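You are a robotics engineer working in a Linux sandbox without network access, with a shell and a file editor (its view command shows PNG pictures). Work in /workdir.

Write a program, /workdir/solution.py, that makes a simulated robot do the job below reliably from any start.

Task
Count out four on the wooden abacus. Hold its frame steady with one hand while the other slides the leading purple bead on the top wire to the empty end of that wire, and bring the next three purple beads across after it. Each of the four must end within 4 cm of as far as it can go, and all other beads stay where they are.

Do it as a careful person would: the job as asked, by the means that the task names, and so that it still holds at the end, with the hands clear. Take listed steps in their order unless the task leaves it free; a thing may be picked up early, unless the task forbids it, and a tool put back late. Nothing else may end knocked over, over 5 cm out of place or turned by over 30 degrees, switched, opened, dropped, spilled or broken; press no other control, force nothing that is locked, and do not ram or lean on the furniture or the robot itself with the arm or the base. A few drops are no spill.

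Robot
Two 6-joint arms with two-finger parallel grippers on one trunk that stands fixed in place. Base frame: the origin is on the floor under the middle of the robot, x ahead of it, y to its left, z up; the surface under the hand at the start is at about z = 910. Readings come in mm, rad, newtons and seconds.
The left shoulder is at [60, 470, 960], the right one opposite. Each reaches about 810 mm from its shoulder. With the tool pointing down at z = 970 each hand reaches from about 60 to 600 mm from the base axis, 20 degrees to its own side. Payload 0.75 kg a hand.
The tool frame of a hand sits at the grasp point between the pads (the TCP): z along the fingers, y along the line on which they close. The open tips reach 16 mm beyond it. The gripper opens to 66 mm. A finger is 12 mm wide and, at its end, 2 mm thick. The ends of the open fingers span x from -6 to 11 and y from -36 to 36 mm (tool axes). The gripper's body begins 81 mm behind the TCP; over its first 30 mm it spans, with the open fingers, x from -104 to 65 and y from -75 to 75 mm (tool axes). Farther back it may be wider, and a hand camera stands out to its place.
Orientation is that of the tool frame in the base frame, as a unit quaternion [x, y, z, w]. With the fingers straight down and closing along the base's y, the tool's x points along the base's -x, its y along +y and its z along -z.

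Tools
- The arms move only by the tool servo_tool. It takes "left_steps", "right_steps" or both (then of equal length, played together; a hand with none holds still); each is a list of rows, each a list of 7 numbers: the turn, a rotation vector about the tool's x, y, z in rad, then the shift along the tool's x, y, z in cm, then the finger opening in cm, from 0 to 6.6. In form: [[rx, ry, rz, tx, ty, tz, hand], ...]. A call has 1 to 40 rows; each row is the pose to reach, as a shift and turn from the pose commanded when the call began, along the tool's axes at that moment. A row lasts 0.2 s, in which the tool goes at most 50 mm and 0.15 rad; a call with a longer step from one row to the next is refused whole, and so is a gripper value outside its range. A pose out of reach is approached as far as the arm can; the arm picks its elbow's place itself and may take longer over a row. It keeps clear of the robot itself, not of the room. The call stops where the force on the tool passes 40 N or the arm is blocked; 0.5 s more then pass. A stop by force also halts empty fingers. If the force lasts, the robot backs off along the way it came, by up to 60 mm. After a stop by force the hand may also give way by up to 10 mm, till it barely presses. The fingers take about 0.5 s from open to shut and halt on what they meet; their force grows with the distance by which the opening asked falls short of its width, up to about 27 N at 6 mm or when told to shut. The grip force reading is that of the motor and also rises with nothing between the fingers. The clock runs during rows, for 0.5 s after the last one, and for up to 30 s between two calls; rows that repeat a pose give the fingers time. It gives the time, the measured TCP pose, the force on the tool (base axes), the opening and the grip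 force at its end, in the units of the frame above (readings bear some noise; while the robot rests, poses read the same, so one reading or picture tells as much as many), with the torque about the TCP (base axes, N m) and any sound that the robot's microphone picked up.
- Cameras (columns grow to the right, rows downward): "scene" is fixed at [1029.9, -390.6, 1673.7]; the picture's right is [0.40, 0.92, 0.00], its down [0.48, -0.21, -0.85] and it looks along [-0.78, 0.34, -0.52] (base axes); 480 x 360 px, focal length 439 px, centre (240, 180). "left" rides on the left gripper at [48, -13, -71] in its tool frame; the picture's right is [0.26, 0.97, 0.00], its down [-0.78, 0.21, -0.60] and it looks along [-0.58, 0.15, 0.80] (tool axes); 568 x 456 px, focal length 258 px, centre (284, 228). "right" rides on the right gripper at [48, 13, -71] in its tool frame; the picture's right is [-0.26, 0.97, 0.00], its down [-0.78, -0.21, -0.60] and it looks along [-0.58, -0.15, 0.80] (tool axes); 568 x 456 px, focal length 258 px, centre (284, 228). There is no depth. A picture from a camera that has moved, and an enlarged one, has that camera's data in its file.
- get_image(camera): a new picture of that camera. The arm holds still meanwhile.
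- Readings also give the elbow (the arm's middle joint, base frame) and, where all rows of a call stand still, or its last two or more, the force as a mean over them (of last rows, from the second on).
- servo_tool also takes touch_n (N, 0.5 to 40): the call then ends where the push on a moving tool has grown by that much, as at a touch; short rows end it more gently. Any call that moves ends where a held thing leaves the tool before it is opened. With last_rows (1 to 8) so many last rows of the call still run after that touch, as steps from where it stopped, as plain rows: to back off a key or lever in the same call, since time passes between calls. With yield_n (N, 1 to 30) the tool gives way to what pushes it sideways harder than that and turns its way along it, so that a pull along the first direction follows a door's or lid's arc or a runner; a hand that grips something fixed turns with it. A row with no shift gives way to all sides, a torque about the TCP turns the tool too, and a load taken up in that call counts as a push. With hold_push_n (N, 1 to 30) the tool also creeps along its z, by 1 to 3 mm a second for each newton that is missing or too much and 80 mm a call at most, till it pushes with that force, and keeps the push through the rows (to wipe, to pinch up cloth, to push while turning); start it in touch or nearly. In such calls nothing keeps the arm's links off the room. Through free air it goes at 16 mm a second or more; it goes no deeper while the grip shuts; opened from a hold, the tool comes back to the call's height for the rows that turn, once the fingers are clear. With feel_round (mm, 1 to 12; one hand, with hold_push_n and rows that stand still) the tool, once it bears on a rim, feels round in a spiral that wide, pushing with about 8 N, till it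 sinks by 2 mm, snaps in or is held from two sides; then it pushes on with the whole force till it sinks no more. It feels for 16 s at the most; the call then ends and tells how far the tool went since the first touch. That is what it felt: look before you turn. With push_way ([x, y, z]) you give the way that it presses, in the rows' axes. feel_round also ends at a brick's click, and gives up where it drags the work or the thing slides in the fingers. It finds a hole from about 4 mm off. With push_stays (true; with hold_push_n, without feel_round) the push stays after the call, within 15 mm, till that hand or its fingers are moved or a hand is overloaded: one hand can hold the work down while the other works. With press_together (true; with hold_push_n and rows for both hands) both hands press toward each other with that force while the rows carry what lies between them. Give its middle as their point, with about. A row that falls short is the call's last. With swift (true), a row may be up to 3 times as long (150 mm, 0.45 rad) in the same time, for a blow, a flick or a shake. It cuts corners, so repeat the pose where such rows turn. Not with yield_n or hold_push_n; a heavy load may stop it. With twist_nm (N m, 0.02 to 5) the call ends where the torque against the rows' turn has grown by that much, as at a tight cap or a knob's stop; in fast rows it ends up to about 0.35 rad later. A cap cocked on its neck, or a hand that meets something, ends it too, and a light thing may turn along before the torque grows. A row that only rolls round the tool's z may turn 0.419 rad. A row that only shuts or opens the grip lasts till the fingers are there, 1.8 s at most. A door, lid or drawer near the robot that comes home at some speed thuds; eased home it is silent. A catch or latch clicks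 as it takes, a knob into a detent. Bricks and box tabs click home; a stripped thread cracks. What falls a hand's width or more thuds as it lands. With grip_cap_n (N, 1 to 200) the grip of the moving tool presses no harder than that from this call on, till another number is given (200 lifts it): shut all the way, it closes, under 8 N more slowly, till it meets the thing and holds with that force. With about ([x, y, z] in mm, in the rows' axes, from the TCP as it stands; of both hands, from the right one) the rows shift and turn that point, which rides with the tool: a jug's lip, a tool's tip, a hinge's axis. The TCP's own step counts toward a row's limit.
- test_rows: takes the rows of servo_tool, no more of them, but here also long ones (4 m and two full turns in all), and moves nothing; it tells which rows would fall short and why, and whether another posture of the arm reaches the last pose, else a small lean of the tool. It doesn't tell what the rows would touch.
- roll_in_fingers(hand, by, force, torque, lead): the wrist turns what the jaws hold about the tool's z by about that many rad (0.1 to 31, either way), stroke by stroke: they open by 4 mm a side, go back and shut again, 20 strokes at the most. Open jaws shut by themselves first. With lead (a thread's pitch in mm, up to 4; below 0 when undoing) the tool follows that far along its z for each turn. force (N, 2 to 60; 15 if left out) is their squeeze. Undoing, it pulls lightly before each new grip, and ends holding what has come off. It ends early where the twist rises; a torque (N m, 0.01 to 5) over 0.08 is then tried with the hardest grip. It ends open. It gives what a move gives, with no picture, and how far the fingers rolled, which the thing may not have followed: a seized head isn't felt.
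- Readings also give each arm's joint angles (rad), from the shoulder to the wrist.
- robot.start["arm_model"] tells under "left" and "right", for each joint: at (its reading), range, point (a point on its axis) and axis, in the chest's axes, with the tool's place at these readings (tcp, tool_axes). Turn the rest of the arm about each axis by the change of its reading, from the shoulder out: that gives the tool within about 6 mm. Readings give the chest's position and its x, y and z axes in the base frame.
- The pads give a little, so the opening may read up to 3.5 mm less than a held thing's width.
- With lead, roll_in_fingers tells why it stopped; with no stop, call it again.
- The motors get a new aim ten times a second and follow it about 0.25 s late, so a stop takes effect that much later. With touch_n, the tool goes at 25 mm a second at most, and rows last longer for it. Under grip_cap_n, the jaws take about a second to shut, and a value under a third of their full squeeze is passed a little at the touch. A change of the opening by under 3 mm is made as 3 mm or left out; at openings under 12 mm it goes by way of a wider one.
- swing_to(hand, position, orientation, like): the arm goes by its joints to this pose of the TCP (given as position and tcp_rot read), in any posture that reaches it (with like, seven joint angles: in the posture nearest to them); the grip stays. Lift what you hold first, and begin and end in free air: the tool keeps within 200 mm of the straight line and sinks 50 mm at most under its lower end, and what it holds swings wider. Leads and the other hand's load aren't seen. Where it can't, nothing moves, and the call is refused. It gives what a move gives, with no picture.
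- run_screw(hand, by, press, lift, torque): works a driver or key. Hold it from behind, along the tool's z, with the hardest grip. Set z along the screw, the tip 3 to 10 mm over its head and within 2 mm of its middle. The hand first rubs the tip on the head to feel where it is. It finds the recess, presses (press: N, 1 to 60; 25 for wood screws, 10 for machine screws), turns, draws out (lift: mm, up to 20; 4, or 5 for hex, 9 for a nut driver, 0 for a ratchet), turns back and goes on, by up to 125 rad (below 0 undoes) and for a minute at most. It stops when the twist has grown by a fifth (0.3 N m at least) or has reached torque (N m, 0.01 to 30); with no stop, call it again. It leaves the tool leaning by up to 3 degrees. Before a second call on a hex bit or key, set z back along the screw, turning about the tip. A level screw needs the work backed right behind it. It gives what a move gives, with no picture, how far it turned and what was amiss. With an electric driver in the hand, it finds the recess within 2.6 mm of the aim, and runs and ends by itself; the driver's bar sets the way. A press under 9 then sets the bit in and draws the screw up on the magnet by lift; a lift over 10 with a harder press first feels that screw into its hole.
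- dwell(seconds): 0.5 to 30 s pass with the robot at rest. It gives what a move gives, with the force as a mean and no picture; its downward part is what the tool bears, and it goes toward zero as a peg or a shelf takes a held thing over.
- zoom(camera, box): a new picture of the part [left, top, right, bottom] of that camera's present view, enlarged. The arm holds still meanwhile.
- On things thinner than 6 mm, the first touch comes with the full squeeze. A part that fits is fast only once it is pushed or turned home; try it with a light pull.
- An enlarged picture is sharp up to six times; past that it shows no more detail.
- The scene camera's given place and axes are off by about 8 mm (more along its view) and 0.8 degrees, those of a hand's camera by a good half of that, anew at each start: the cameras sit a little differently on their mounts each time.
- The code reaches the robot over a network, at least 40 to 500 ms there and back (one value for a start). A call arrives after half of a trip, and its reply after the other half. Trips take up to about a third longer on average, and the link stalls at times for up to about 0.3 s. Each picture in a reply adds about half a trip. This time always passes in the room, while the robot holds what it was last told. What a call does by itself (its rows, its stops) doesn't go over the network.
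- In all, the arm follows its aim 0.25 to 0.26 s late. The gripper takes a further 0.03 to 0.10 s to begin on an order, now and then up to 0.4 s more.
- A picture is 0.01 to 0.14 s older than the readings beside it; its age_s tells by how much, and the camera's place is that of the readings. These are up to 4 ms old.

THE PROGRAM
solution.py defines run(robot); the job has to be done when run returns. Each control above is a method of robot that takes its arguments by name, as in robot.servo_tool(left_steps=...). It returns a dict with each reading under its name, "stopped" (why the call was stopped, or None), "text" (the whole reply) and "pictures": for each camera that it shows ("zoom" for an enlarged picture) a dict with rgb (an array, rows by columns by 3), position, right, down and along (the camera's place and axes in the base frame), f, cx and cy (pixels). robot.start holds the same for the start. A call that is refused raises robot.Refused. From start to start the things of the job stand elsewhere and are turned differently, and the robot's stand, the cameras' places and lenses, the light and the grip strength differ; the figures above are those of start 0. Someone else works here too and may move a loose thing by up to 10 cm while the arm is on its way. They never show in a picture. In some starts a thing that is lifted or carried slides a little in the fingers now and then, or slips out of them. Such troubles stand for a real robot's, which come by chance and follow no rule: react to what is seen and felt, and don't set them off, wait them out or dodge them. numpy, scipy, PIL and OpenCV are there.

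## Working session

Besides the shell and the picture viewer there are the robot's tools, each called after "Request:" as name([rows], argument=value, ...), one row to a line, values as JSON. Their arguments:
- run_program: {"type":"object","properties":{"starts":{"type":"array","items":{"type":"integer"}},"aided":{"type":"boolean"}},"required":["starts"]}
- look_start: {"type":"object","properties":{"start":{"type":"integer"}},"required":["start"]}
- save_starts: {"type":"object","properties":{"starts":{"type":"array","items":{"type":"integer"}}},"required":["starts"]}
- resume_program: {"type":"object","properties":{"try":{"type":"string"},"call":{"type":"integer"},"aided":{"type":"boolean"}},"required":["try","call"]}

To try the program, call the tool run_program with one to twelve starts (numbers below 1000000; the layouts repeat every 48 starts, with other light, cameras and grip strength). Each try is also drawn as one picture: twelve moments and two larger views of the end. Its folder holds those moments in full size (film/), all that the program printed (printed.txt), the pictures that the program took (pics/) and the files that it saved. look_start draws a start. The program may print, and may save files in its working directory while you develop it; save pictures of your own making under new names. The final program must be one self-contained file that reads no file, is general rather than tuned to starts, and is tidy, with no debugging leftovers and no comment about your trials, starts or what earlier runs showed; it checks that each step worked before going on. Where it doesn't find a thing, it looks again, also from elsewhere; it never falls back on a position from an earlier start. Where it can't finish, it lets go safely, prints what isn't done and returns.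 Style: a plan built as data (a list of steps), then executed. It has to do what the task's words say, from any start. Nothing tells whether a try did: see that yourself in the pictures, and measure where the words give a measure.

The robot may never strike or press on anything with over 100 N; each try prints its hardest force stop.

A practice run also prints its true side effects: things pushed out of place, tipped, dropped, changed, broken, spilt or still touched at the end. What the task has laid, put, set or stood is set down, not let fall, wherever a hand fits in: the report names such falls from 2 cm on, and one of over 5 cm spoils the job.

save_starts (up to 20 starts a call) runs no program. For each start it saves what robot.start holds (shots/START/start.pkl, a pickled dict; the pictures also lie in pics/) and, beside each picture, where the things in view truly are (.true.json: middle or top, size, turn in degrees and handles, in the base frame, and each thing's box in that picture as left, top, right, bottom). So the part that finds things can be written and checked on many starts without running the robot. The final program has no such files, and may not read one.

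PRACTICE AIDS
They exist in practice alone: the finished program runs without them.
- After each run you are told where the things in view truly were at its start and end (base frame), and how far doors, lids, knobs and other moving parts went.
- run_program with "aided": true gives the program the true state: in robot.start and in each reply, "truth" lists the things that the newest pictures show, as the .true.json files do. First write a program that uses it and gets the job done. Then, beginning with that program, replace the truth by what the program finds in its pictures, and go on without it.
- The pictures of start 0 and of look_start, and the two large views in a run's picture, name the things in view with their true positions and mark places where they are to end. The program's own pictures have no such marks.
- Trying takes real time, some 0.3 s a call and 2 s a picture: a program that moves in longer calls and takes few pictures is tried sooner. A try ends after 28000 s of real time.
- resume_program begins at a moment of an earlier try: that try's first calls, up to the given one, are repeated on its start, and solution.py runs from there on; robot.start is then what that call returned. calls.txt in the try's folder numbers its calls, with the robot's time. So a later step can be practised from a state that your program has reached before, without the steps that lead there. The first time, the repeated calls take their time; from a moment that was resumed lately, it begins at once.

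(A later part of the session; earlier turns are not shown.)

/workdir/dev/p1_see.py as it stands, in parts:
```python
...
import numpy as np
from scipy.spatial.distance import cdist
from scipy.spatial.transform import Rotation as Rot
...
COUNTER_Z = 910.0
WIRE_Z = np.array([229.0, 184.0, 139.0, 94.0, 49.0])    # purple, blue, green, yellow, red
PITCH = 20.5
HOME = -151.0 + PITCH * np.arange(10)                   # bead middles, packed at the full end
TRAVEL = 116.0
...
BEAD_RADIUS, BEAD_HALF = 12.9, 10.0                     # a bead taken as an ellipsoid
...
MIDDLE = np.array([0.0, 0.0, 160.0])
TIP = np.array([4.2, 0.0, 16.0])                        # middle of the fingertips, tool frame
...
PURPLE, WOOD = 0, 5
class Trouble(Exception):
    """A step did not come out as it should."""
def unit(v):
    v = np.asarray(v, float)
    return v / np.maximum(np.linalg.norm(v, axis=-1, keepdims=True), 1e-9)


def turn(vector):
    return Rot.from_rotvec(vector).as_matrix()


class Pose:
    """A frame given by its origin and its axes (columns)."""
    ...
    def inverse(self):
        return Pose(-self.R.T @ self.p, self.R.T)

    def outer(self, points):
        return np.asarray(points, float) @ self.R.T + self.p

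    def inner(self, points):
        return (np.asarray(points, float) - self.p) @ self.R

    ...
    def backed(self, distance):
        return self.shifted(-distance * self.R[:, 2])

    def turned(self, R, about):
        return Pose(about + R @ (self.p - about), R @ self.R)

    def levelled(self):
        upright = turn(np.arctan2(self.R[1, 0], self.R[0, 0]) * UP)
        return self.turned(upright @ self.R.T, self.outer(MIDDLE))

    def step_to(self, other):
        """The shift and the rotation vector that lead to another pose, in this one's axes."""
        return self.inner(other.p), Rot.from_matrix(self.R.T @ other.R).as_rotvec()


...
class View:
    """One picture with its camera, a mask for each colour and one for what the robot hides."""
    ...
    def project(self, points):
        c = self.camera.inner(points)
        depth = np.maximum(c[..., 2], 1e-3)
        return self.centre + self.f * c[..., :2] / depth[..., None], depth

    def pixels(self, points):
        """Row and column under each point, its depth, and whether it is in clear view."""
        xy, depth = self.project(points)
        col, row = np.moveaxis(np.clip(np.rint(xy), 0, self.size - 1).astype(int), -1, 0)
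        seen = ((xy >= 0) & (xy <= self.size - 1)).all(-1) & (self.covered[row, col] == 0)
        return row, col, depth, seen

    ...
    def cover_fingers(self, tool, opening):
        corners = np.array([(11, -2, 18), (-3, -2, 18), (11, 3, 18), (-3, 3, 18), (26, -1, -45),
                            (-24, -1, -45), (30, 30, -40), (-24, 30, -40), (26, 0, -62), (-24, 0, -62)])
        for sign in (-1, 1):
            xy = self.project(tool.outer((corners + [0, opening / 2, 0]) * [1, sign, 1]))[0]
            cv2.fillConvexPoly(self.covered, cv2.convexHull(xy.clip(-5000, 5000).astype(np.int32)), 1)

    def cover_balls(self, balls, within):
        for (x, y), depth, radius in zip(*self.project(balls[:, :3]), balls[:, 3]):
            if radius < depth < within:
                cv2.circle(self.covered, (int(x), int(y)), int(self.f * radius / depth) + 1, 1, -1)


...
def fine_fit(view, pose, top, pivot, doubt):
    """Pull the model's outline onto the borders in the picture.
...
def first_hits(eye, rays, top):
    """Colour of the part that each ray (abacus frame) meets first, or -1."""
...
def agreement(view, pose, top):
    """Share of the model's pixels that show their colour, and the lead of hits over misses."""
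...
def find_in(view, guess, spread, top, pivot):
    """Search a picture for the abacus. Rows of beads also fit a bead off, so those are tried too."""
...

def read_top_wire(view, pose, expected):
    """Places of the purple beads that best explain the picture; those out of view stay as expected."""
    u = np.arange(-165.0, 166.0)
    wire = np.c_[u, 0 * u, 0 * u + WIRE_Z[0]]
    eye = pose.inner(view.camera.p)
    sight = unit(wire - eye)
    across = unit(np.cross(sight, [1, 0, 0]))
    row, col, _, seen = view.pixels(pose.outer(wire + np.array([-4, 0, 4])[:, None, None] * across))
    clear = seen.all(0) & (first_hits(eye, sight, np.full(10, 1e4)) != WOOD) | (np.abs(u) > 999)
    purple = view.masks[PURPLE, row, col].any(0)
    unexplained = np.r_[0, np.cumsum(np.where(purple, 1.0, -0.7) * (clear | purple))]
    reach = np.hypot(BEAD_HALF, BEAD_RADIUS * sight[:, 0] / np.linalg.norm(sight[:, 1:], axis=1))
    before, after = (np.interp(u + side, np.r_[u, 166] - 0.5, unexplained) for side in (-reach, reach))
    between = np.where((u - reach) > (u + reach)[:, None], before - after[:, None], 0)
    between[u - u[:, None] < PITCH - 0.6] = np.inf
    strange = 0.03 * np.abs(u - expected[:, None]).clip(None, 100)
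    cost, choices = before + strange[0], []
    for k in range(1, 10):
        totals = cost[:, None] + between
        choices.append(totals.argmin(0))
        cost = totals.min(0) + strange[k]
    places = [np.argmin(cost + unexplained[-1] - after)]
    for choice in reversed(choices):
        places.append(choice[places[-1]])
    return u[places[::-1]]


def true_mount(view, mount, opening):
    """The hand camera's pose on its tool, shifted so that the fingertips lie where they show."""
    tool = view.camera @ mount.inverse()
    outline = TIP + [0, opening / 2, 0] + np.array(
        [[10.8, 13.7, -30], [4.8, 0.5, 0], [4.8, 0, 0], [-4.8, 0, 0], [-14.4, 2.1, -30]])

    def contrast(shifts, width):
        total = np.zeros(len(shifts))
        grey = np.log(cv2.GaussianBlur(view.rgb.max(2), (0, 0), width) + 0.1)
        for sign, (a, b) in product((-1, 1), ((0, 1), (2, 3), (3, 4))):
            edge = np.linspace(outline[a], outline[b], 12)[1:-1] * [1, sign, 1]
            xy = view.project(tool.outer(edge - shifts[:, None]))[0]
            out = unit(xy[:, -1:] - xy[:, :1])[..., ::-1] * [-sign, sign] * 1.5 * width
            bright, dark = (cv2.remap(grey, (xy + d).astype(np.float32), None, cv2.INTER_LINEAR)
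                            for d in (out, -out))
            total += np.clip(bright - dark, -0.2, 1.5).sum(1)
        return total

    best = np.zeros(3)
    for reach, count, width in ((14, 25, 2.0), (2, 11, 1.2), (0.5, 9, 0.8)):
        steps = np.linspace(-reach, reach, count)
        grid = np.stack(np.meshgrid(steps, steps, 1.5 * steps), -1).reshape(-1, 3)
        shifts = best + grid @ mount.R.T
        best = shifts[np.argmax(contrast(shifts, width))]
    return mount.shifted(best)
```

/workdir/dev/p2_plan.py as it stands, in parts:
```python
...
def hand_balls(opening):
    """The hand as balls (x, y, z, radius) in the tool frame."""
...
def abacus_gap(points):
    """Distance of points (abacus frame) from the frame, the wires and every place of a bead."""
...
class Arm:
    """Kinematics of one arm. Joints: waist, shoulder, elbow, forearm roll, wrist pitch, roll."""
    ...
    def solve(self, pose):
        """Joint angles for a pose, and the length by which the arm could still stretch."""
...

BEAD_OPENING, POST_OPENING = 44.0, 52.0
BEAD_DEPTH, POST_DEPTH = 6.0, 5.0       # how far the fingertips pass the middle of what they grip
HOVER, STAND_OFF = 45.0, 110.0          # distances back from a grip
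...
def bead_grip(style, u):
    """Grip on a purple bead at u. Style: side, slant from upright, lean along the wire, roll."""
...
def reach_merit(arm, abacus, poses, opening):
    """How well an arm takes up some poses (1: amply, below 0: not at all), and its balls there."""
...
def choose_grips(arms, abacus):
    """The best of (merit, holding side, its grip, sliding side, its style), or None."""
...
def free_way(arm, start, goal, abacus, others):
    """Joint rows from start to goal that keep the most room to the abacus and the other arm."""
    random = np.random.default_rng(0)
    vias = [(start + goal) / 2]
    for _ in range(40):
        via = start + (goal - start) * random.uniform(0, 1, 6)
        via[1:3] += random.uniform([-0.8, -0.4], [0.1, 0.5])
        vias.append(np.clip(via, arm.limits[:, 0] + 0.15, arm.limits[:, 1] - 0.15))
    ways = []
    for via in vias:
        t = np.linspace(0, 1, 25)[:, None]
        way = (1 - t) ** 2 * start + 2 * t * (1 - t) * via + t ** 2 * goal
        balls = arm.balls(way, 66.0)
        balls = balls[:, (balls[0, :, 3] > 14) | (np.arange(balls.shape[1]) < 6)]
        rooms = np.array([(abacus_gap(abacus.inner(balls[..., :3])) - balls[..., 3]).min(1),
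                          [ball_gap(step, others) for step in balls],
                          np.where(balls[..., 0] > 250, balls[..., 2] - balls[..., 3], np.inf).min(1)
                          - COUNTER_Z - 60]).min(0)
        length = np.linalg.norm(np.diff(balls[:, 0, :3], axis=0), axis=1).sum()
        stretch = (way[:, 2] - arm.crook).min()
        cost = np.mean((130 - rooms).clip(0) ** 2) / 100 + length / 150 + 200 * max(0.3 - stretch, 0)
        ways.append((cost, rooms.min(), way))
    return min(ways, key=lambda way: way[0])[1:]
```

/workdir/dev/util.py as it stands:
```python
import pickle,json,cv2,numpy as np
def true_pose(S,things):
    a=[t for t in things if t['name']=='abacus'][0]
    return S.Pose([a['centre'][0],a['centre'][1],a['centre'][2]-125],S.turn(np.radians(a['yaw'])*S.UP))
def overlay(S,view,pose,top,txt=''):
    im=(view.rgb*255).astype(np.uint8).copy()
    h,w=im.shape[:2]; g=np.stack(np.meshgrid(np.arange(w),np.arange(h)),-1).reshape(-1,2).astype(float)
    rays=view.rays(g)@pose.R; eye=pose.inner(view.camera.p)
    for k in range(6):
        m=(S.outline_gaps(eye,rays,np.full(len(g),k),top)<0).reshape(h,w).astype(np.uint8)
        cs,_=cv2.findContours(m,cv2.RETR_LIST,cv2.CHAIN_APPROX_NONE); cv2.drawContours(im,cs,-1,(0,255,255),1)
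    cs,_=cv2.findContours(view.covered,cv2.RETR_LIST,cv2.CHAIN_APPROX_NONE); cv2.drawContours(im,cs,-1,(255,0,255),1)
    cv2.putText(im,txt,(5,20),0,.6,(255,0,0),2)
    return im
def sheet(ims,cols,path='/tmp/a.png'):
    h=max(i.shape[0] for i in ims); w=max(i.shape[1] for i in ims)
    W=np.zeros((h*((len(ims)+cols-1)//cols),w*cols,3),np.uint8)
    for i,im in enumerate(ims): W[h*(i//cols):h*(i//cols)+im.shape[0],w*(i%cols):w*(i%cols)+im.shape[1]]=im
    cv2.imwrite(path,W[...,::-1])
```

View /tmp/a.png

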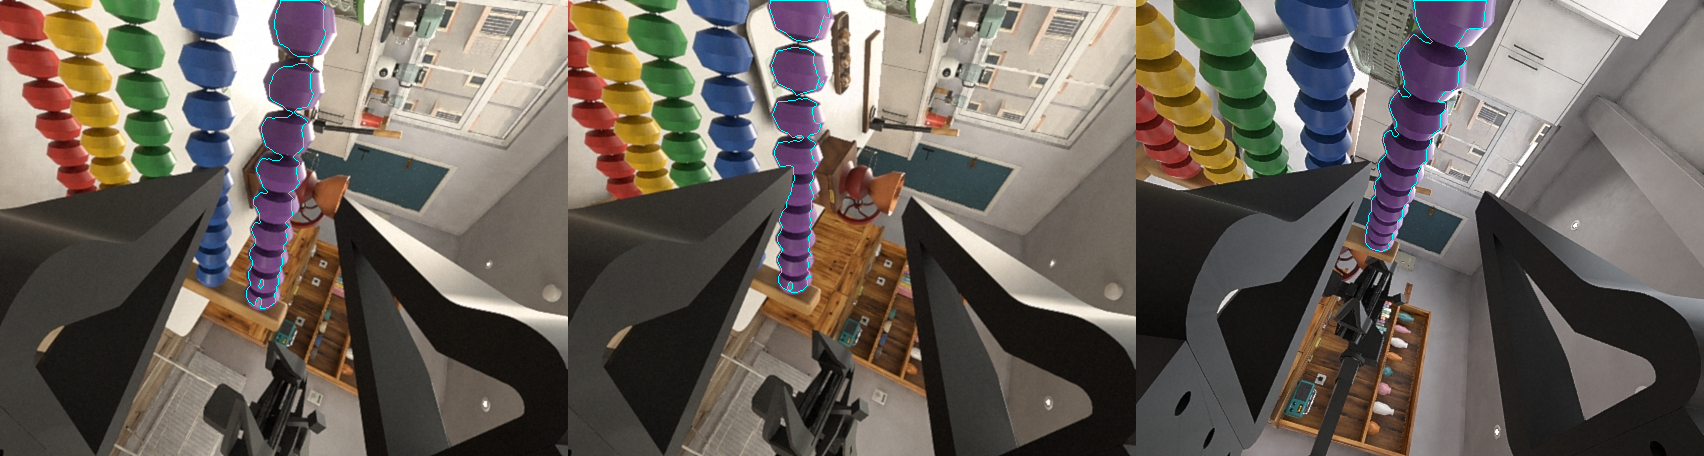

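```bash
cd /workdir/dev; python - <<'EOF'
s=open('p1_see.py').read()
a=s.index('def read_top_wire'); b=s.index('def true_mount')
s=s[:a]+'''def read_top_wire(view, pose, expected):
    """Places of the purple beads that best explain the picture; those out of view stay as expected."""
    u = np.arange(-165.0, 166.0)
    wire = np.c_[u, 0 * u, 0 * u + WIRE_Z[0]]
    eye = pose.inner(view.camera.p)
    sight = unit(wire - eye)
    square = np.linalg.norm(sight[:, 1:], axis=1)
    band = wire + np.array([-5, 0, 5])[:, None, None] * unit(np.cross(sight, [1, 0, 0]))
    row, col, _, seen = view.pixels(pose.outer(band))
    purple = grey_closing((view.masks[PURPLE, row, col] & seen).any(0), 9)
    clear = seen.all(0) & (first_hits(eye, sight, np.full(10, 1e4)) != WOOD)
    evidence = np.where(purple, 1.0, -0.8 * clear) * np.clip(3 * square - 1, 0, 1)
    total = np.r_[0, np.cumsum(evidence)]
    reach = np.hypot(BEAD_HALF, BEAD_RADIUS * sight[:, 0] / square.clip(0.3))
    before, after = (np.interp(u + side, np.r_[u, 166] - 0.5, total) for side in (-reach, reach))
    between = np.where((u - reach) > (u + reach)[:, None], before - after[:, None], 0)
    between[u - u[:, None] < PITCH - 0.6] = np.inf
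    off = np.abs(u - expected[:, None])
    surprise = 3 * (1 - np.exp(-off / 10)) + 0.015 * off
    cost, choices = before + surprise[0], []
    for k in range(1, 10):
        costs = cost[:, None] + between
        choices.append(costs.argmin(0))
        cost = costs.min(0) + surprise[k]
    places = [np.argmin(cost - after)]
    for choice in reversed(choices):
        places.append(choice[places[-1]])
    found = u[places[::-1]]
    return np.where(np.abs(found - expected) < 6, expected, found)


'''+s[b:]
s=s.replace("from scipy.spatial.distance import cdist","from scipy.ndimage import grey_closing\nfrom scipy.spatial.distance import cdist")
open('p1_see.py','w').write(s)
EOF
cat > p3_hand.py <<'EOF'


# ---------------------------------------------------------------- moving a hand and looking with it

# How far the command leads each soft joint when that has turned backward and forward.
LAG = np.array([[-5, -36, -12, -5, -5, -5], [5, 3, 6, 5, 5, 5]]) / 1000
QUICK, STEADY, GENTLE = 35.0, 12.0, 4.5                 # mm a row
GOOD_MATCH = 0.66


def paced(poses, pace):
    """Shares of a path (0 to 1) for rows that set off and arrive softly."""
    steps = np.array([np.linalg.norm(a.step_to(b), axis=1) for a, b in zip(poses, poses[1:])])
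    rows = np.r_[0, np.cumsum((steps / [pace, 0.11]).max(1) + 1e-6)]
    speeds = np.r_[0.3, 0.6, np.ones(int(rows[-1])), 0.6, 0.3]
    return np.interp(np.cumsum(speeds) / speeds.sum(), rows / rows[-1], np.linspace(0, 1, len(poses)))


class Hand:
    """An arm with its gripper and camera.

    The readings are off by some millimetres and degrees, so each hand keeps its own place of the
    abacus and the twist between its read and its true orientation. Both come from its camera.
    """

    def __init__(self, robot, side):
        self.robot, self.side, self.arm = robot, side, Arm(robot.start, side)
        self.note(robot.start)
        self.command, self.width, self.lag = self.read, WIDE_OPEN, LAG.copy()
        self.rest = self.joints()
        self.view = View(robot.start["pictures"][side])
        self.stated_mount = self.read.inverse() @ self.view.camera
        self.mount = true_mount(self.view, self.stated_mount, self.opening)
        self.abacus, self.twist = None, np.eye(3)
        self.doubt = self.looked_from = None
        self.engaged = False

    def note(self, reply):
        self.read = Pose(reply[f"{self.side}_position"],
                         Rot.from_quat(reply[f"{self.side}_tcp_rot"]).as_matrix())
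        self.opening = reply[f"{self.side}_opening"]

    def joints(self):
        return self.arm.solve(self.read)[0]

    def balls(self):
        return self.arm.balls(self.joints(), self.opening)[0]

    def place(self):
        """The tool's true pose in the abacus frame."""
        return self.abacus.inverse() @ self.read.turned(self.twist, self.read.outer(TIP))

    def reading_at(self, place):
        true = self.abacus @ place
        return true.turned(self.twist.T, true.outer(TIP))

    def servo(self, poses, widths, **limits):
        rows = [[*angle, *shift / 10, width / 10] for (shift, angle), width
                in zip(map(self.command.step_to, poses), widths)]
        reply = self.robot.servo_tool(**{f"{self.side}_steps": np.array(rows).tolist()}, **limits)
        self.note(reply)
        self.command, self.width = poses[-1], widths[-1]
        if reply["stopped"] or "out of reach" in reply["text"]:
            self.command = self.arm.pose(self.joints() + self.lag.mean(0))
            raise Trouble(f"the {self.side} arm was stopped ({reply['stopped'] or 'out of reach'})")

    def follow(self, way, pace):
        """Go along rows of joint angles, leading each joint by its lag, and learn that lag anew."""
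        shares = paced([self.arm.pose(q) for q in way], pace)
        way = np.array([np.interp(shares, np.linspace(0, 1, len(way)), q) for q in way.T]).T
        reached, each = self.joints(), np.arange(6)
        aims, forward = [self.arm.solve(self.command)[0]], np.full(6, -1)
        for q, coming in zip(way, way[np.minimum(np.arange(len(way)) + 3, len(way) - 1)]):
            moving = np.abs(coming - reached) > 0.002
            forward = np.where(moving, coming > reached, forward)
            reached = np.where(moving & (np.abs(q - reached) > 0.002), q, reached)
            aims.append(np.where(forward < 0, aims[-1], q + self.lag[forward, each]))
        lead = aims[-1]
        aims += [lead, lead, lead - np.where(forward < 0, 0, (self.lag - self.lag.mean(0))[forward, each])]
        poses = []
        for a, b in zip(aims, aims[1:]):
            parts = int((np.linalg.norm(self.arm.pose(a).step_to(self.arm.pose(b)), axis=1)
                         / [45, 0.135]).max()) + 1
            poses += [self.arm.pose(q) for q in np.linspace(a, b, parts + 1)[1:]]
        for first in range(0, len(poses), 40):
            self.servo(poses[first:first + 40], [self.width] * 40)
        moved = forward >= 0
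        self.lag[forward[moved], each[moved]] = np.clip(
            lead - self.joints(), LAG[forward, each] - 0.03, LAG[forward, each] + 0.03)[moved]

    def go(self, place, pace, within=np.inf):
        """Go straight to a pose in the abacus frame and correct till the fingertips are there."""
        goal = self.reading_at(place)
        for _ in range(6):
            shift, angle = self.read.step_to(goal)
            line = [self.read @ Pose(t * shift, turn(t * angle)) for t in np.linspace(0, 1, 15)]
            self.follow(np.array([self.arm.solve(pose)[0] for pose in line]), pace)
            miss = np.linalg.norm(self.read.outer(TIP) - goal.outer(TIP))
            trace("go", self.side, miss, self.read.outer(TIP) - goal.outer(TIP), self.lag * 1000)
            if miss < within:
                return
        if miss > 2.5 * within:
            raise Trouble(f"the {self.side} hand stays {miss:.0f} mm off its aim")

    def travel(self, goal, other):
        """Go to joint angles on a way that keeps clear of the abacus and the other arm."""
        room, way = free_way(self.arm, self.joints(), goal, self.abacus, other.balls())
        trace("travel", self.side, room)
        if room < 10:
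            raise Trouble(f"the {self.side} arm has no free way")
        self.follow(way, QUICK)

    def set_fingers(self, width, **limits):
        """Open or shut the fingers softly."""
        rows = int(abs(width - self.opening) / 4) + 1
        widths = np.linspace(self.opening, width, rows + 1)[1:].clip(0, WIDE_OPEN)
        self.servo([self.command] * (rows + 2), [*widths, width, width], **limits)

    def picture(self, other):
        view = View(self.robot.get_image(camera=self.side)["pictures"][self.side])
        self.read = view.camera @ self.stated_mount.inverse()
        view.camera = self.read @ self.mount
        view.cover_fingers(self.read, self.opening)
        view.cover_balls(other.balls(), 350)
        return view

    def look(self, top, other, afresh=False):
        """Take a picture and fit the abacus to it. Gives the view and the fit, or None."""
        view, tip = self.picture(other), self.read.outer(TIP)
        guess = self.read @ self.place().inverse()
        if afresh:
            pose, doubt = find_in(view, guess, [35, 35, 20, 0.05, 0.05, 0.08], top, tip)
        else:
            gone = np.linalg.norm(tip - self.looked_from)
            drift = np.diag(np.repeat([0.7 + 0.025 * gone, 0.003 + 0.0001 * gone], 3))
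            pose, doubt = fine_fit(view, guess, top, tip, self.doubt + drift ** 2)
        share, lead = agreement(view, pose, top)
        trace("look", self.side, afresh, share, lead, guess.inner(tip) - pose.inner(tip),
              np.sqrt(np.diag(doubt))[:3], picture=(view, pose, top))
        if share < GOOD_MATCH or afresh and np.trace(doubt[:3, :3]) > 7 ** 2:
            return None
        self.abacus = pose.turned(self.abacus.R @ pose.R.T, tip)
        self.twist, self.doubt, self.looked_from = self.abacus.R @ pose.R.T, doubt, tip
        return view, pose

    def lookouts(self, grip):
        """Poses behind a grip, best first, from which the camera sees the ends of the rows."""
        marks = np.array([[HOME[-1] + u, 0, z] for u in (-25, 0, 35) for z in WIRE_Z])
        ranked = []
        for x, y, back in product((-70, 0, 70), (-110, -60, 0, 60, 110), (STAND_OFF + 20, STAND_OFF + 60)):
            place = grip @ Pose([x, y, -back], np.eye(3))
            merit, _ = reach_merit(self.arm, self.abacus, [place], self.width)
            tips = place.outer(hand_balls(self.width)[:6, :3])
            if merit > 0 and abacus_gap(tips).min() > 90:
                view = copy(self.view)
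                view.camera, view.covered = place @ self.mount, 0 * view.covered
                view.cover_fingers(place, self.width)
                sight = unit(marks - view.camera.p)
                seen = view.pixels(marks)[3] * np.linalg.norm(sight[:, 1:2], axis=1).clip(0, 0.35) / 0.35
                seen = seen.mean() + 0.3 * view.pixels(grip.outer(TIP))[3]
                ranked.append((seen + 0.3 * min(merit, 1) + back / 1000 - np.hypot(x, y) / 700, place))
        return [place for _, place in sorted(ranked, key=lambda entry: -entry[0])]

    def withdraw(self, opening):
        """Let go and draw straight back."""
        if self.engaged:
            self.set_fingers(opening)
            self.go(self.place().backed(25), GENTLE)
            self.go(self.place().backed(STAND_OFF - 25), STEADY)
            self.engaged = False
EOF
cat > p4_job.py <<'EOF'


# ---------------------------------------------------------------- the job

SHORT_OF_END = 5.0                      # a bead is let go this far from its stop
NEAR_END, AT_HOME = 22.0, 7.0           # what still counts as across, and as not moved
POST_GRIP_N, BEAD_GRIP_N = 14, 6


class Job:
    def __init__(self, robot):
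        self.robot = robot
        self.hands = {side: Hand(robot, side) for side in ("left", "right")}
        self.top = HOME.copy()
        self.holder = self.slider = self.grip = self.style = None

    def scene_fit(self):
        """The abacus as the fixed camera sees it: in the whole picture, then in an enlarged one."""
        def look(picture, guess, spread):
            view = View(picture)
            for hand in self.hands.values():
                view.cover_balls(hand.balls(), np.linalg.norm(guess.p - view.camera.p))
            pose, _ = find_in(view, guess, spread, self.top, guess.outer(MIDDLE))
            trace("scene", agreement(view, pose, self.top), pose.p, picture=(view, pose, self.top))
            return view, pose, agreement(view, pose, self.top)[0]

        view, pose, share = look(self.robot.get_image(camera="scene")["pictures"]["scene"],
                                 Pose([460, 0, COUNTER_Z], np.eye(3)), [130, 170, 10, 0.015, 0.015, 2.5])
        corners = view.project(pose.outer(list(product((-230, 230), (-60, 60), (-20, 290)))))[0]
        box = np.r_[corners.min(0).clip(0, view.size - 60), corners.max(0).clip(60, view.size)]
        _, closer, closer_share = look(self.robot.zoom(camera="scene", box=box.astype(int).tolist())["pictures"]["zoom"],
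                                       pose, [15, 15, 15, 0.015, 0.015, 0.03])
        if closer_share > 0.5:
            return closer.levelled()
        return pose.levelled() if share > 0.5 else None

    def find_abacus(self):
        abacus = self.scene_fit()
        if abacus is None:
            raise Trouble("the abacus was not found")
        for hand in self.hands.values():
            hand.abacus, hand.twist = abacus, np.eye(3)

    def share_out(self):
        choice = choose_grips({side: hand.arm for side, hand in self.hands.items()}, self.hands["left"].abacus)
        if choice is None:
            raise Trouble("the arms cannot reach both the frame and the beads")
        _, holder, self.grip, slider, self.style = choice
        self.holder, self.slider = self.hands[holder], self.hands[slider]
        trace("plan", choice[0], holder, self.grip.outer(TIP), self.grip.R[:, 2], self.grip.R[2, 0], np.degrees(self.style[1:3]), self.style[3])

    def come_up(self, hand, other, grip):
        """Bring a hand to where it finds the abacus itself, and from there in line with a grip."""
        expected = hand.abacus
        for place in hand.lookouts(grip)[:3]:
            trace("lookout", grip.inner(place.p))
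            hand.travel(hand.arm.solve(hand.reading_at(place))[0], other)
            if hand.look(self.top, other, afresh=True):
                break
        else:
            raise Trouble(f"the {hand.side} camera does not find the abacus")
        if np.linalg.norm(hand.abacus.p - expected.p) > 60:
            raise Trouble("the abacus has been moved")
        hand.go(grip.backed(STAND_OFF), STEADY)
        self.track(hand, other)

    def track(self, hand, other):
        seen = hand.look(self.top, other)
        if seen is None:
            raise Trouble(f"the abacus is not where the {hand.side} hand expects it")
        return seen

    def hold_frame(self):
        hand = self.holder
        hand.set_fingers(POST_OPENING)
        self.come_up(hand, self.slider, self.grip)
        hand.engaged = True
        hand.go(self.grip.backed(HOVER), STEADY, 4)
        self.track(hand, self.slider)
        hand.go(self.grip.backed(20), GENTLE, 2.5)
        self.track(hand, self.slider)
        hand.go(self.grip, GENTLE, 1.5)
        hand.set_fingers(0, grip_cap_n=POST_GRIP_N)
        trace("held", hand.opening)
        self.check_hold()

    def check_hold(self):
        if not 10 < self.holder.opening < 25:
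            raise Trouble("the frame is not held")

    def ready_slider(self):
        self.slider.set_fingers(BEAD_OPENING)
        self.come_up(self.slider, self.holder, bead_grip(self.style, HOME[-1]))
        self.slider.engaged = True

    def survey(self, u, back=HOVER):
        """Hover before a place on the top wire and see where its beads are."""
        self.slider.go(bead_grip(self.style, u).backed(back), STEADY, 5)
        view = self.slider.picture(self.holder)
        self.top = read_top_wire(view, self.slider.read @ self.slider.place().inverse(), self.top)
        view, pose = self.track(self.slider, self.holder)
        self.top = read_top_wire(view, pose, self.top)
        trace("top", self.top - HOME)

    def move_bead(self, index, goal):
        hand = self.slider
        grip = bead_grip(self.style, self.top[index] + 1.5)
        hand.go(grip.backed(22), GENTLE, 2.0)
        hand.go(grip, GENTLE, 1.5)
        hand.set_fingers(0, grip_cap_n=BEAD_GRIP_N)
        trace("gripped", hand.opening)
        if 17 < hand.opening < 30:
            self.check_hold()
            hand.go(bead_grip(self.style, goal + 1.5), GENTLE)
            self.top[index] = hand.place().outer(TIP)[0] - 1.5
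            trace("slid", hand.opening)
        hand.set_fingers(BEAD_OPENING)
        hand.go(hand.place().backed(22), GENTLE)
        hand.go(hand.place().backed(HOVER - 22), STEADY)

    def bring_across(self, index):
        goal = HOME[index] + TRAVEL - SHORT_OF_END
        for _ in range(3):
            self.survey(self.top[index])
            if self.top[index] < goal + SHORT_OF_END - NEAR_END:
                self.move_bead(index, goal)
                self.survey(goal)
            if self.top[index] > goal + SHORT_OF_END - NEAR_END:
                return
        raise Trouble("the bead does not stay at the empty end")

    def let_go(self):
        for hand, opening in ((self.slider, BEAD_OPENING), (self.holder, POST_OPENING)):
            if hand:
                hand.withdraw(opening)


def run(robot):
    job = Job(robot)
    plan = [
        ("find the abacus", job.find_abacus),
        ("share out the work between the hands", job.share_out),
        ("take hold of the frame", job.hold_frame),
        ("bring the other hand up to the top wire", job.ready_slider),
        ("slide the leading purple bead across", job.bring_across, 9),
        ("slide the second purple bead across", job.bring_across, 8),
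        ("slide the third purple bead across", job.bring_across, 7),
        ("slide the fourth purple bead across", job.bring_across, 6),
        ("let go", job.let_go),
    ]
    for name, step, *arguments in plan:
        try:
            trace("STEP", name)
            step(*arguments)
        except Trouble as trouble:
            print(f"Not done: {name}: {trouble}.")
            job.let_go()
            return
EOF
cat > rec.py <<'EOF'


import pickle
NOTES = []
_REC = [None]
def trace(*a, picture=None):
    def f(x):
        if isinstance(x, (float, np.floating)): return "%.2f" % x
        if isinstance(x, np.ndarray): return np.array2string(x.ravel(), precision=1, suppress_small=True, max_line_width=300)
        return str(x)
    log = _REC[0].log
    line = " ".join(map(f, a))
    extra = ""
    tr = log[-1][2].get("truth") if log else None
    if tr and a[0] in ("look", "scene"):
        ab = [t for t in tr if t["name"] == "abacus"]
        if ab: extra = " T%s %s" % (ab[0]["centre"], ab[0]["yaw"])
    print(len(log) - 1, line + extra)
    if picture is not None:
        v, pose, top = picture
        picture = (len(log) - 1, v.camera.p, v.camera.R, np.packbits(v.covered), pose.p, pose.R, top.copy())
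    NOTES.append((len(log) - 1, a, picture))
_run = run
class _Rec:
    def __init__(s, robot): s._r = robot; s.start = robot.start; s.Refused = robot.Refused; s.log = [("start", {}, robot.start)]
    def __getattr__(s, name):
        def call(**k):
            r = getattr(s._r, name)(**k); s.log.append((name, k, r)); return r
        return call
def run(robot):
    rec = _REC[0] = _Rec(robot)
    try: _run(rec)
    finally: pickle.dump((rec.log, NOTES), open("log.pkl", "wb"))
EOF
sed -i 's/^BEAD_OPENING, POST_OPENING = 44.0, 52.0/BEAD_OPENING, POST_OPENING, WIDE_OPEN = 42.0, 52.0, 66.0/; s/arm.balls(way, 66.0)/arm.balls(way, WIDE_OPEN)/' p2_plan.py
cat > build.sh <<'EOF'
cd /workdir/dev; cat p1_see.py p2_plan.py p3_hand.py p4_job.py rec.py > sol.py; cp sol.py ../solution.py
EOF
sh build.sh; python t9.py | awk '{print}' | grep ' l ' | cut -c1-200 | awk '{print $1,$3,$(NF-4),$(NF-3),$(NF-2),$(NF-1)}' | tr '\n' ';'
```

```text
0 far [ 0. 0. 0.];0 s110 [ 0. 0. 0.];0 s50 [ 0. 0. 0.];0 u55 [ 0. 0. 0.];0 u105 [ 0. 0. 0.];0 u140 [ 0. 0. 0.];0 u120 [ 0. 0. 0.];0 u33 [ 0. 0. 0.];0 u-28 [ 0. 0. 0.];0 z30 [ 0. 0. 0.];0 z0 [ 0. 0. 0.];0 waited [ 0. 0. 0.];0 s110 [ 0. 0. 0.];9 far [ 0. 0. 0.];9 s110 [ 0. 0. 0.];9 s50 [ 0. 0. 0.];9 u55 [ 0. 0. 0.];9 u105 [ 0. 0. 0.];9 u140 [ 0. 0. 0.];9 u120 [ 0. 0. 0.];9 u33 [ 0. 0. 0.];9 u-28 [ 0. 0. 0.];9 z30 [ 0. 0. 0.];9 z0 [ 0. 0. 0.];9 waited [ 0. 0. 0.];9 s110 [ 0. 0. 0.];14 far [ 0. 0. 0.];14 s110 [ 0. 0. 0.];14 s50 [ 0. 0. 0.];14 u55 [ 0. 0. 0.];14 u105 [ 0. 0. 0.];14 u140 [ 0. 0. 0.];14 u120 [ 0. 0. 0.];14 u33 [ 0. 0. 0.];14 u-28 [ 0. 0. 0.];14 z30 [ 0. 0. 0.];14 z0 [ 0. 0. 0.];14 waited [ 0. 0. 0.];14 s110 [ 0. 0. 0.];
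```

Request:
run_program(starts=[0], aided=true)

```text
start 0: the program ran to its end; ended at 203 s after 87 calls; force stops 0; side effects: none; picture: runs/009_start0/film.png
truly, at the start (base frame, mm): abacus middle [443.0, -11.0, 1035.0], turned 107.0 degrees; purple bead ten middle [433.0, 21.0, 1139.0], slid to 0.0 (shut 0.0, open 116.0); purple bead nine middle [439.0, 1.0, 1139.0], slid to 0.0 (shut 0.0, open 116.0); purple bead eight middle [445.0, -18.0, 1139.0], slid to 0.0 (shut 0.0, open 116.0); purple bead seven middle [451.0, -38.0, 1139.0], slid to 0.0 (shut 0.0, open 116.0); purple bead one middle [488.0, -155.0, 1139.0], slid to 0.0 (shut 0.0, open 116.0); blue bead one middle [488.0, -155.0, 1094.0], slid to 0.0 (shut 0.0, open 116.0); purple bead two middle [482.0, -136.0, 1139.0], slid to 0.0 (shut 0.0, open 116.0); green bead one middle [488.0, -155.0, 1049.0], slid to 0.0 (shut 0.0, open 116.0); blue bead two middle [482.0, -136.0, 1094.0], slid to 0.0 (shut 0.0, open 116.0); purple bead three middle [476.0, -116.0, 1139.0], slid to 0.0 (shut 0.0, open 116.0); green bead two middle [482.0, -136.0, 1049.0], slid to 0.0 (shut 0.0, open 116.0); yellow bead one middle [488.0, -155.0, 1004.0], slid to 0.0 (shut 0.0, open 116.0); blue bead three middle [476.0, -116.0, 1094.0], slid to 0.0 (shut 0.0, open 116.0); green bead three middle [476.0, -116.0, 1049.0], slid to 0.0 (shut 0.0, open 116.0); purple bead four middle [470.0, -96.0, 1139.0], slid to 0.0 (shut 0.0, open 116.0)
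truly, at the end (base frame, mm): abacus middle [442.0, -11.0, 1035.0], turned 107.0 degrees; purple bead ten middle [399.0, 128.0, 1139.0], slid to 111.9 (shut 0.0, open 116.0); purple bead nine middle [405.0, 109.0, 1139.0], slid to 112.4 (shut 0.0, open 116.0); purple bead eight middle [411.0, 90.0, 1139.0], slid to 112.6 (shut 0.0, open 116.0); purple bead seven middle [417.0, 71.0, 1139.0], slid to 113.1 (shut 0.0, open 116.0); purple bead one middle [487.0, -155.0, 1139.0], slid to 0.0 (shut 0.0, open 116.0); blue bead one middle [487.0, -155.0, 1094.0], slid to 0.0 (shut 0.0, open 116.0); green bead one middle [487.0, -155.0, 1049.0], slid to 0.0 (shut 0.0, open 116.0); purple bead two middle [481.0, -135.0, 1139.0], slid to 0.0 (shut 0.0, open 116.0); blue bead two middle [481.0, -135.0, 1094.0], slid to 0.0 (shut 0.0, open 116.0); green bead two middle [481.0, -135.0, 1049.0], slid to 0.0 (shut 0.0, open 116.0); yellow bead one middle [487.0, -155.0, 1004.0], slid to 0.0 (shut 0.0, open 116.0); purple bead three middle [475.0, -116.0, 1139.0], slid to 0.0 (shut 0.0, open 116.0); blue bead three middle [475.0, -116.0, 1094.0], slid to 0.0 (shut 0.0, open 116.0); green bead three middle [475.0, -116.0, 1049.0], slid to 0.0 (shut 0.0, open 116.0); yellow bead two middle [481.0, -135.0, 1004.0], slid to 0.0 (shut 0.0, open 116.0)
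truly, parts that move: purple bead ten slides from 0 (shut) to 116 (open) mm: 0 at the start, 0 to 111.9 on the way, 111.9 at the end; purple bead nine slides from 0 (shut) to 116 (open) mm: 0 at the start, 0 to 112.4 on the way, 112.4 at the end; purple bead eight slides from 0 (shut) to 116 (open) mm: 0 at the start, 0 to 112.6 on the way, 112.6 at the end; purple bead seven slides from 0 (shut) to 116 (open) mm: 0 at the start, 0 to 113.1 on the way, 113.1 at the end; purple bead one slides from 0 (shut) to 116 (open) mm: 0 at the start, 0 to 0 on the way, 0 at the end; blue bead one slides from 0 (shut) to 116 (open) mm: 0 at the start, 0 to 0 on the way, 0 at the end; purple bead two slides from 0 (shut) to 116 (open) mm: 0 at the start, 0 to 0 on the way, 0 at the end; green bead one slides from 0 (shut) to 116 (open) mm: 0 at the start, 0 to 0 on the way, 0 at the end
59 go left 0.81 [ 0.3 -0.7  0.2] [  0.2 -34.3  -8.9  -4.6  -3.5  -7.8   5.    0.2   5.5  -1.1  -2.2  -0.2]
59 slid 25.10
61 go left 0.98 [ 0.6 -0.  -0.8] [ -1.  -36.6  -8.9  -6.5  -3.5  -7.8   5.    0.2   5.3  -1.1  -2.7  -0.2]
62 go left 0.55 [-0.3 -0.2  0.4] [ -0.4 -35.6  -8.9  -4.8  -3.5  -7.8   5.    0.2   6.3  -1.1  -1.7  -1.5]
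63 go left 0.69 [0.2 0.7 0.1] [ -0.4 -35.6 -12.7  -8.8  -3.5  -7.8   5.    0.2   6.3  -1.1  -1.7   1.6]
65 look left False 0.91 1260 [-2.2 -2.8  1.8] [1.2 0.4 0.5] T[442.0, -11.0, 1035.0] 107.0
65 top [  0.    0.    0.    0.    0.    0.    0.  107.7 107.7 109. ]
65 STEP slide the fourth purple bead across
66 go left 3.63 [ 0.6 -1.6 -3.2] [ -0.4 -35.6 -10.1  -7.9  -1.5  -7.8   4.5  -6.6   6.3  -1.1  -1.7   1.2]
68 look left False 0.92 2672 [ 2.3  2.5 -2. ] [0.8 0.6 0.4] T[442.0, -11.0, 1035.0] 107.0
68 top [  0.    0.    0.    0.    0.    0.    0.  107.7 107.7 109. ]
69 go left 3.91 [-0.5  0.8  3.8] [ -0.4 -35.6  -3.   -7.9  -7.5  -7.8   5.8  -5.5   6.3  -2.2  -1.7  -7.4]
70 go left 1.00 [-0.7 -0.7  0. ] [ -0.4 -35.6  -3.   -7.9  -6.3  -8.2   5.8  -5.5   6.4  -2.2  -1.7  -7.4]
71 go left 2.22 [-0.1  0.2 -2.2] [ -0.4 -35.6 -13.8  -9.1  -2.   -8.2   5.1  -2.3   6.4  -2.2  -1.7   2.6]
72 go left 1.89 [ 0.2 -0.9  1.6] [ -0.4 -35.6  -5.6  -9.1  -2.   -8.2   5.1  -4.    6.4  -2.2   1.   -1.1]
73 go left 0.87 [ 0.1  0.9 -0.1] [ -0.4 -35.6  -5.6  -9.1  -2.   -2.5   5.1  -4.    3.1  -4.7  -1.4  -1.1]
74 gripped 25.10
75 go left 0.65 [0.3 0.6 0.1] [ -0.4 -35.5  -5.6  -9.1  -3.7   0.6   4.6  -4.    3.9  -2.9  -1.4  -1.1]
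75 slid 25.10
77 go left 0.52 [ 0.1  0.1 -0.5] [ -0.7 -35.9  -5.6 -10.   -3.7   2.4   4.6  -4.    2.7  -2.9  -1.3  -1.1]
78 go left 0.70 [ 0.  -0.3  0.6] [ -0.9 -35.   -5.6  -9.5  -3.7   2.4   4.6  -4.    3.8  -2.9   1.2  -1.1]
79 go left 0.97 [ 0.4  0.8 -0.2] [ -0.9 -35.   -6.9  -9.5  -3.7  -5.    4.6  -1.8   3.8   0.6   1.2  -1.1]
81 look left False 0.87 1066 [-0.9 -1.5  1.7] [1.1 0.5 0.4] T[442.0, -11.0, 1035.0] 107.0
81 top [  0.    0.    0.    0.    0.    0.  108.9 107.7 107.7 109. ]
81 STEP let go
83 go left 0.86 [-0.7 -0.5 -0.2] [  1.3 -37.3  -6.9 -12.6  -3.7  -5.    4.6  -1.8   3.9   0.6  -2.8  -1.1]
84 go left 1.04 [ 0.  1. -0.] [  1.4 -35.4  -6.9 -12.2  -3.7  -5.    4.6  -1.8   1.4   0.6  -4.8   1.5]
86 go right 1.90 [-0.  -0.7 -1.8] [ -4.3 -42.4   3.4   4.   -2.   -5.8   1.7   0.9  13.5  13.8   2.   -5. ]
87 go right 0.92 [ 0.2  0.9 -0. ] [ -5.5 -42.4  -1.4   0.9  -2.   -5.8   1.7   2.3  13.5  13.8   6.2  -5.3]
```

View /workdir/runs/009_start0/film.png

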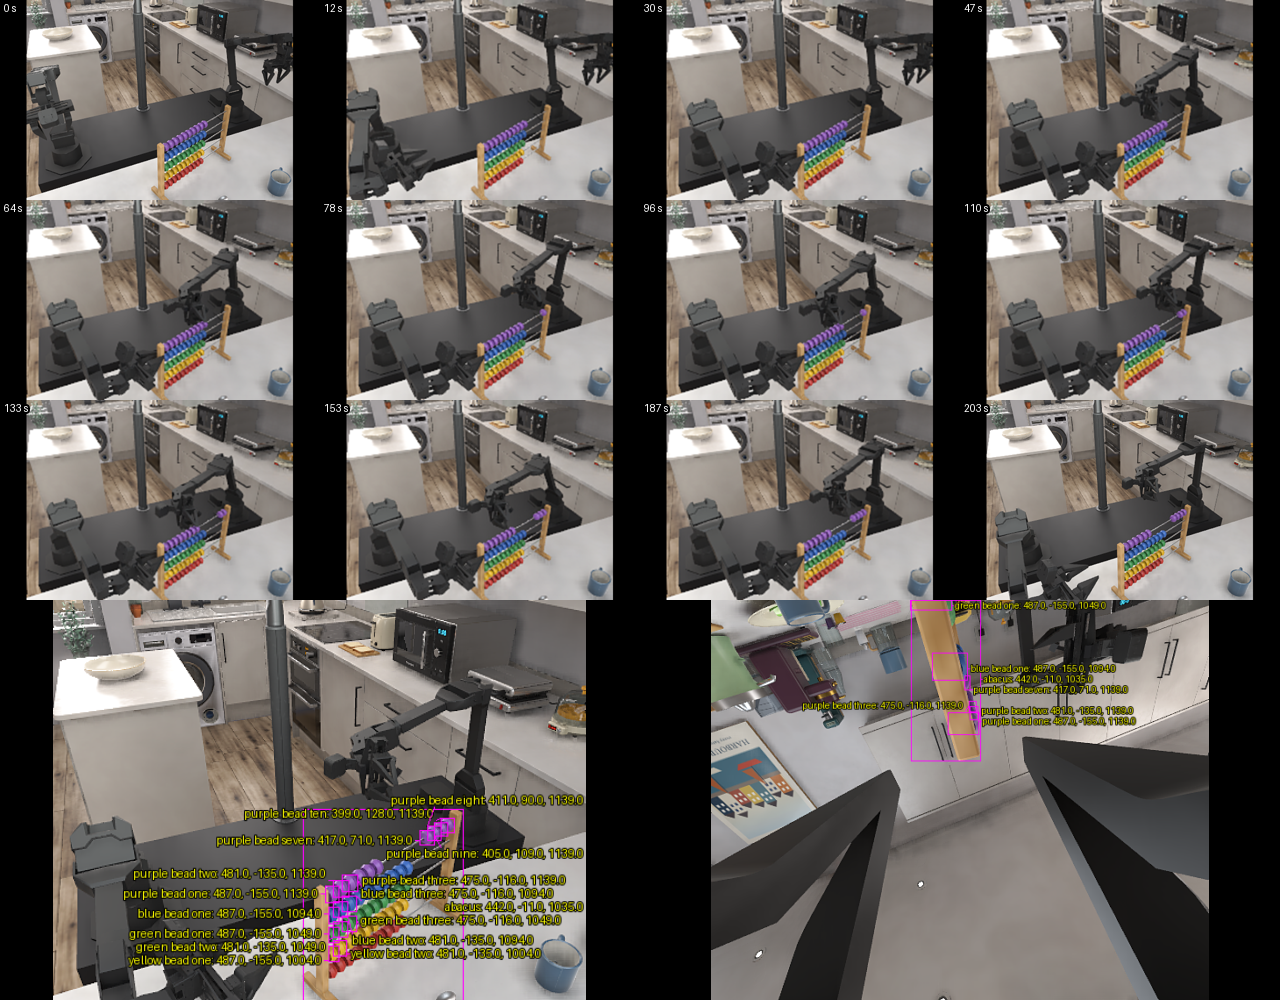

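```bash
cd /workdir; cut -c1-130 runs/009_start0/printed.txt | head -60; ls runs/009_start0
```

```text
0 STEP find the abacus
1 scene (np.float64(0.8541666666666666), 612) [462.5  -0.9 917.6] T[443.0, -11.0, 1035.0] 107.0
2 scene (np.float64(0.9003802281368821), 2106) [461.8   1.6 915.2] T[443.0, -11.0, 1035.0] 107.0
2 STEP share out the work between the hands
2 plan 1.02 right [-165.     0.   206.5] [1. 0. 0.] -1.00 [ 85. -25.] 1
2 STEP take hold of the frame
3 lookout [   0.  110. -130.]
3 travel right 87.94
5 look right True 0.94 1056 [  6.1  19.8 -13.5] [0.8 2.1 1.5] T[443.0, -11.0, 1035.0] 107.0
6 go right 2.23 [1.4 1.7 0.5] [ -5.2 -36.    1.8  -5.   -2.   -6.2   1.8   1.7   8.1   8.4   2.8  -3.1]
7 look right False 0.91 555 [ 0.1 -0.2 -1.8] [0.8 2.9 1.9] T[443.0, -11.0, 1035.0] 107.0
8 go right 2.39 [ 0.7 -0.2 -2.3] [ -5.2 -38.7   1.8  -5.   -0.2 -10.5   2.4   1.7   6.1  10.6   2.8  -3.1]
9 look right False 0.94 1151 [-1.8  2.7 -1. ] [0.5 2.  1.7] T[443.0, -11.0, 1035.0] 107.0
10 go right 0.62 [ 0.4  0.1 -0.5] [ -5.2 -40.6   1.8  -5.   -0.1  -6.6   2.3   1.7   8.6  11.6   2.8  -3.1]
11 look right False 0.94 1633 [-0.5  1.  -0.6] [0.4 1.4 1.4] T[443.0, -11.0, 1035.0] 107.0
12 go right 0.19 [0.  0.2 0. ] [ -5.2 -42.4   1.8  -5.   -2.   -5.8   1.7   1.7  13.5  13.8   2.8  -3.1]
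13 held 19.80
13 STEP bring the other hand up to the top wire
14 lookout [   0.    0. -170.]
14 travel left 116.35
16 look left True 0.88 1002 [-15.   23.2   7.8] [1.3 1.  1.1] T[443.0, -11.0, 1035.0] 107.0
17 go left 0.62 [-0.  -0.3 -0.5] [ -0.8 -36.  -10.5  -5.   -6.4  -5.3   5.2  -2.1  -1.9   0.6   5.   -2.3]
18 look left False 0.91 1712 [ 0.3  1.2 -1.6] [0.9 0.8 0.7] T[443.0, -11.0, 1035.0] 107.0
18 STEP slide the leading purple bead across
19 go left 0.37 [-0.2  0.1 -0.3] [ -0.8 -36.  -13.   -5.   -7.4  -5.3   5.7  -2.1  -1.9  -2.7   5.   -2.3]
21 look left False 0.89 1567 [ 0.5  1.2 -1.2] [0.8 0.5 0.5] T[443.0, -11.0, 1035.0] 107.0
21 top [0. 0. 0. 0. 0. 0. 0. 0. 0. 0.]
22 go left 0.84 [-0.5 -0.5 -0.4] [ -0.8 -36.  -11.2  -5.   -9.1  -5.3   7.2  -3.6  -1.9  -0.7   5.   -6.8]
23 go left 1.74 [0.9 0.4 1.5] [ -0.8 -36.   -7.8  -5.   -9.   -5.3   5.5  -3.6  -1.9  -1.4   5.   -8.2]
24 go left 1.82 [0.9 0.5 1.5] [ -0.8 -36.   -7.8  -5.   -9.   -5.3   5.5  -3.6   2.1  -1.4   5.   -8.2]
25 go left 1.91 [0.8 0.5 1.7] [ -0.8 -36.   -7.8  -5.   -9.   -5.3   5.5  -3.6   3.9  -5.4   5.   -8.2]
26 go left 1.85 [0.8 0.6 1.6] [ -0.8 -36.   -7.8  -9.3  -9.   -5.3   5.5  -3.6   3.9  -5.4   5.   -0.6]
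27 go left 1.07 [0.7 0.6 0.6] [ -0.8 -36.   -7.8  -6.2  -9.   -5.3   5.5  -3.6   3.9  -5.4   5.    1.1]
28 gripped 25.10
29 go left 0.75 [-0.3  0.5 -0.5] [ -0.8 -34.1  -7.8  -6.2  -7.9  -5.9   5.5  -3.6   1.3  -3.9   5.    1.1]
29 slid 25.10
31 go left 4.13 [-0.2  2.5  3.3] [ -1.8 -25.3  -7.8  -5.6  -7.9  -5.9   5.5  -3.6  -0.3  -3.9   2.9   1.2]
32 go left 0.99 [ 0.4 -0.8 -0.4] [ -2.5 -29.   -7.8 -13.2  -7.9  -5.9   5.5  -3.6  -1.2  -3.9   2.5   6.9]
33 go left 1.61 [-0.5  1.5  0.4] [ -2.5 -29.  -10.   -5.2  -5.   -5.9   5.5   3.3  -1.2  -3.9   2.5  -0.7]
35 look left False 0.95 2458 [-2.8 -2.5  0.4] [1.4 0.6 0.7] T[442.0, -10.0, 1035.0] 107.0
35 top [  0.   0.   0.   0.   0.   0.   0.   0.   0. 109.]
35 STEP slide the second purple bead across
36 go left 3.36 [ 1.4 -0.4 -3. ] [ -2.5 -29.   -5.6  -0.4  -6.5  -5.9   3.6  -3.8  -1.2  -3.9   2.5  -8.1]
38 look left False 0.90 2281 [ 3.7  3.5 -1. ] [0.8 0.5 0.4] T[442.0, -10.0, 1035.0] 107.0
38 top [  0.   0.   0.   0.   0.   0.   0.   0.   0. 109.]
39 go left 2.40 [-1.7  0.6 -1.6] [ -2.5 -29.  -13.2  -0.4 -10.5  -5.9   6.8  -1.4  -1.2  -3.2   2.5  -8.1]
40 go left 1.59 [ 0.6 -0.3  1.4] [ -2.5 -29.   -9.6  -0.4  -8.3  -5.9   5.5  -1.7  -1.2  -3.2   2.5  -0.6]
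41 go left 1.21 [ 0.9 -0.4 -0.7] [ -2.5 -29.   -3.9  -0.4 -10.4  -5.9   4.7  -6.6  -1.2  -3.2   2.5  -6.1]
42 gripped 25.10
43 go left 0.93 [ 0.7 -0.6 -0.1] [ -2.5 -33.5  -3.9  -0.4 -10.4  -5.4   4.5  -6.6   4.2  -1.6   2.5  -6.1]
43 slid 25.10
45 go left 1.95 [-1.  -0.8  1.5] [  0.5 -34.5  -3.9  -9.7 -10.4  -5.4   4.5  -6.6   3.9  -1.6  -2.8  -0.5]
46 go left 0.72 [-0.1  0.7  0.1] [  0.2 -31.9  -3.9  -7.5 -10.4  -5.4   4.5  -6.6   2.2  -1.6  -1.7  -0.1]
47 go left 0.98 [-0.6 -0.7 -0.4] [  0.2 -31.9  -3.9  -7.   -5.7  -5.4   5.3  -6.6   2.2  -1.6  -1.7   1.9]
49 look left False 0.94 2134 [-2.4 -3.1  1.2] [1.4 0.4 0.7] T[442.0, -10.0, 1035.0] 107.0
49 top [  0.    0.    0.    0.    0.    0.    0.    0.  107.7 109. ]
49 STEP slide the third purple bead across
50 go left 2.50 [-0.3  1.9  1.6] [  0.2 -31.9  -6.9  -5.8  -9.4  -5.4   5.5  -1.5   2.2  -1.6  -1.7  -6.4]
52 look left False 0.93 2648 [ 2.9  3.1 -1.5] [0.9 0.5 0.4] T[442.0, -11.0, 1035.0] 107.0
52 top [  0.    0.    0.    0.    0.    0.    0.    0.  107.7 109. ]
calls.txt
film
film.png
log.pkl
pics
printed.txt
solution.py
```

```bash
cd /workdir/dev; python - <<'EOF'
s=open('rec.py').read()
s=s.replace('    print(len(log) - 1, line + extra)\n','    open("trace.txt", "a").write("%d %s\\n" % (len(log) - 1, line + extra))\n')
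open('rec.py','w').write(s)
s=open('p4_job.py').read()
s=s.replace('trace("scene", agreement(view, pose, self.top), pose.p','trace("scene", *agreement(view, pose, self.top), pose.p, np.degrees(np.arctan2(pose.R[1, 0], pose.R[0, 0]))')
open('p4_job.py','w').write(s)
EOF
sh build.sh
```

```text
(no output)
```

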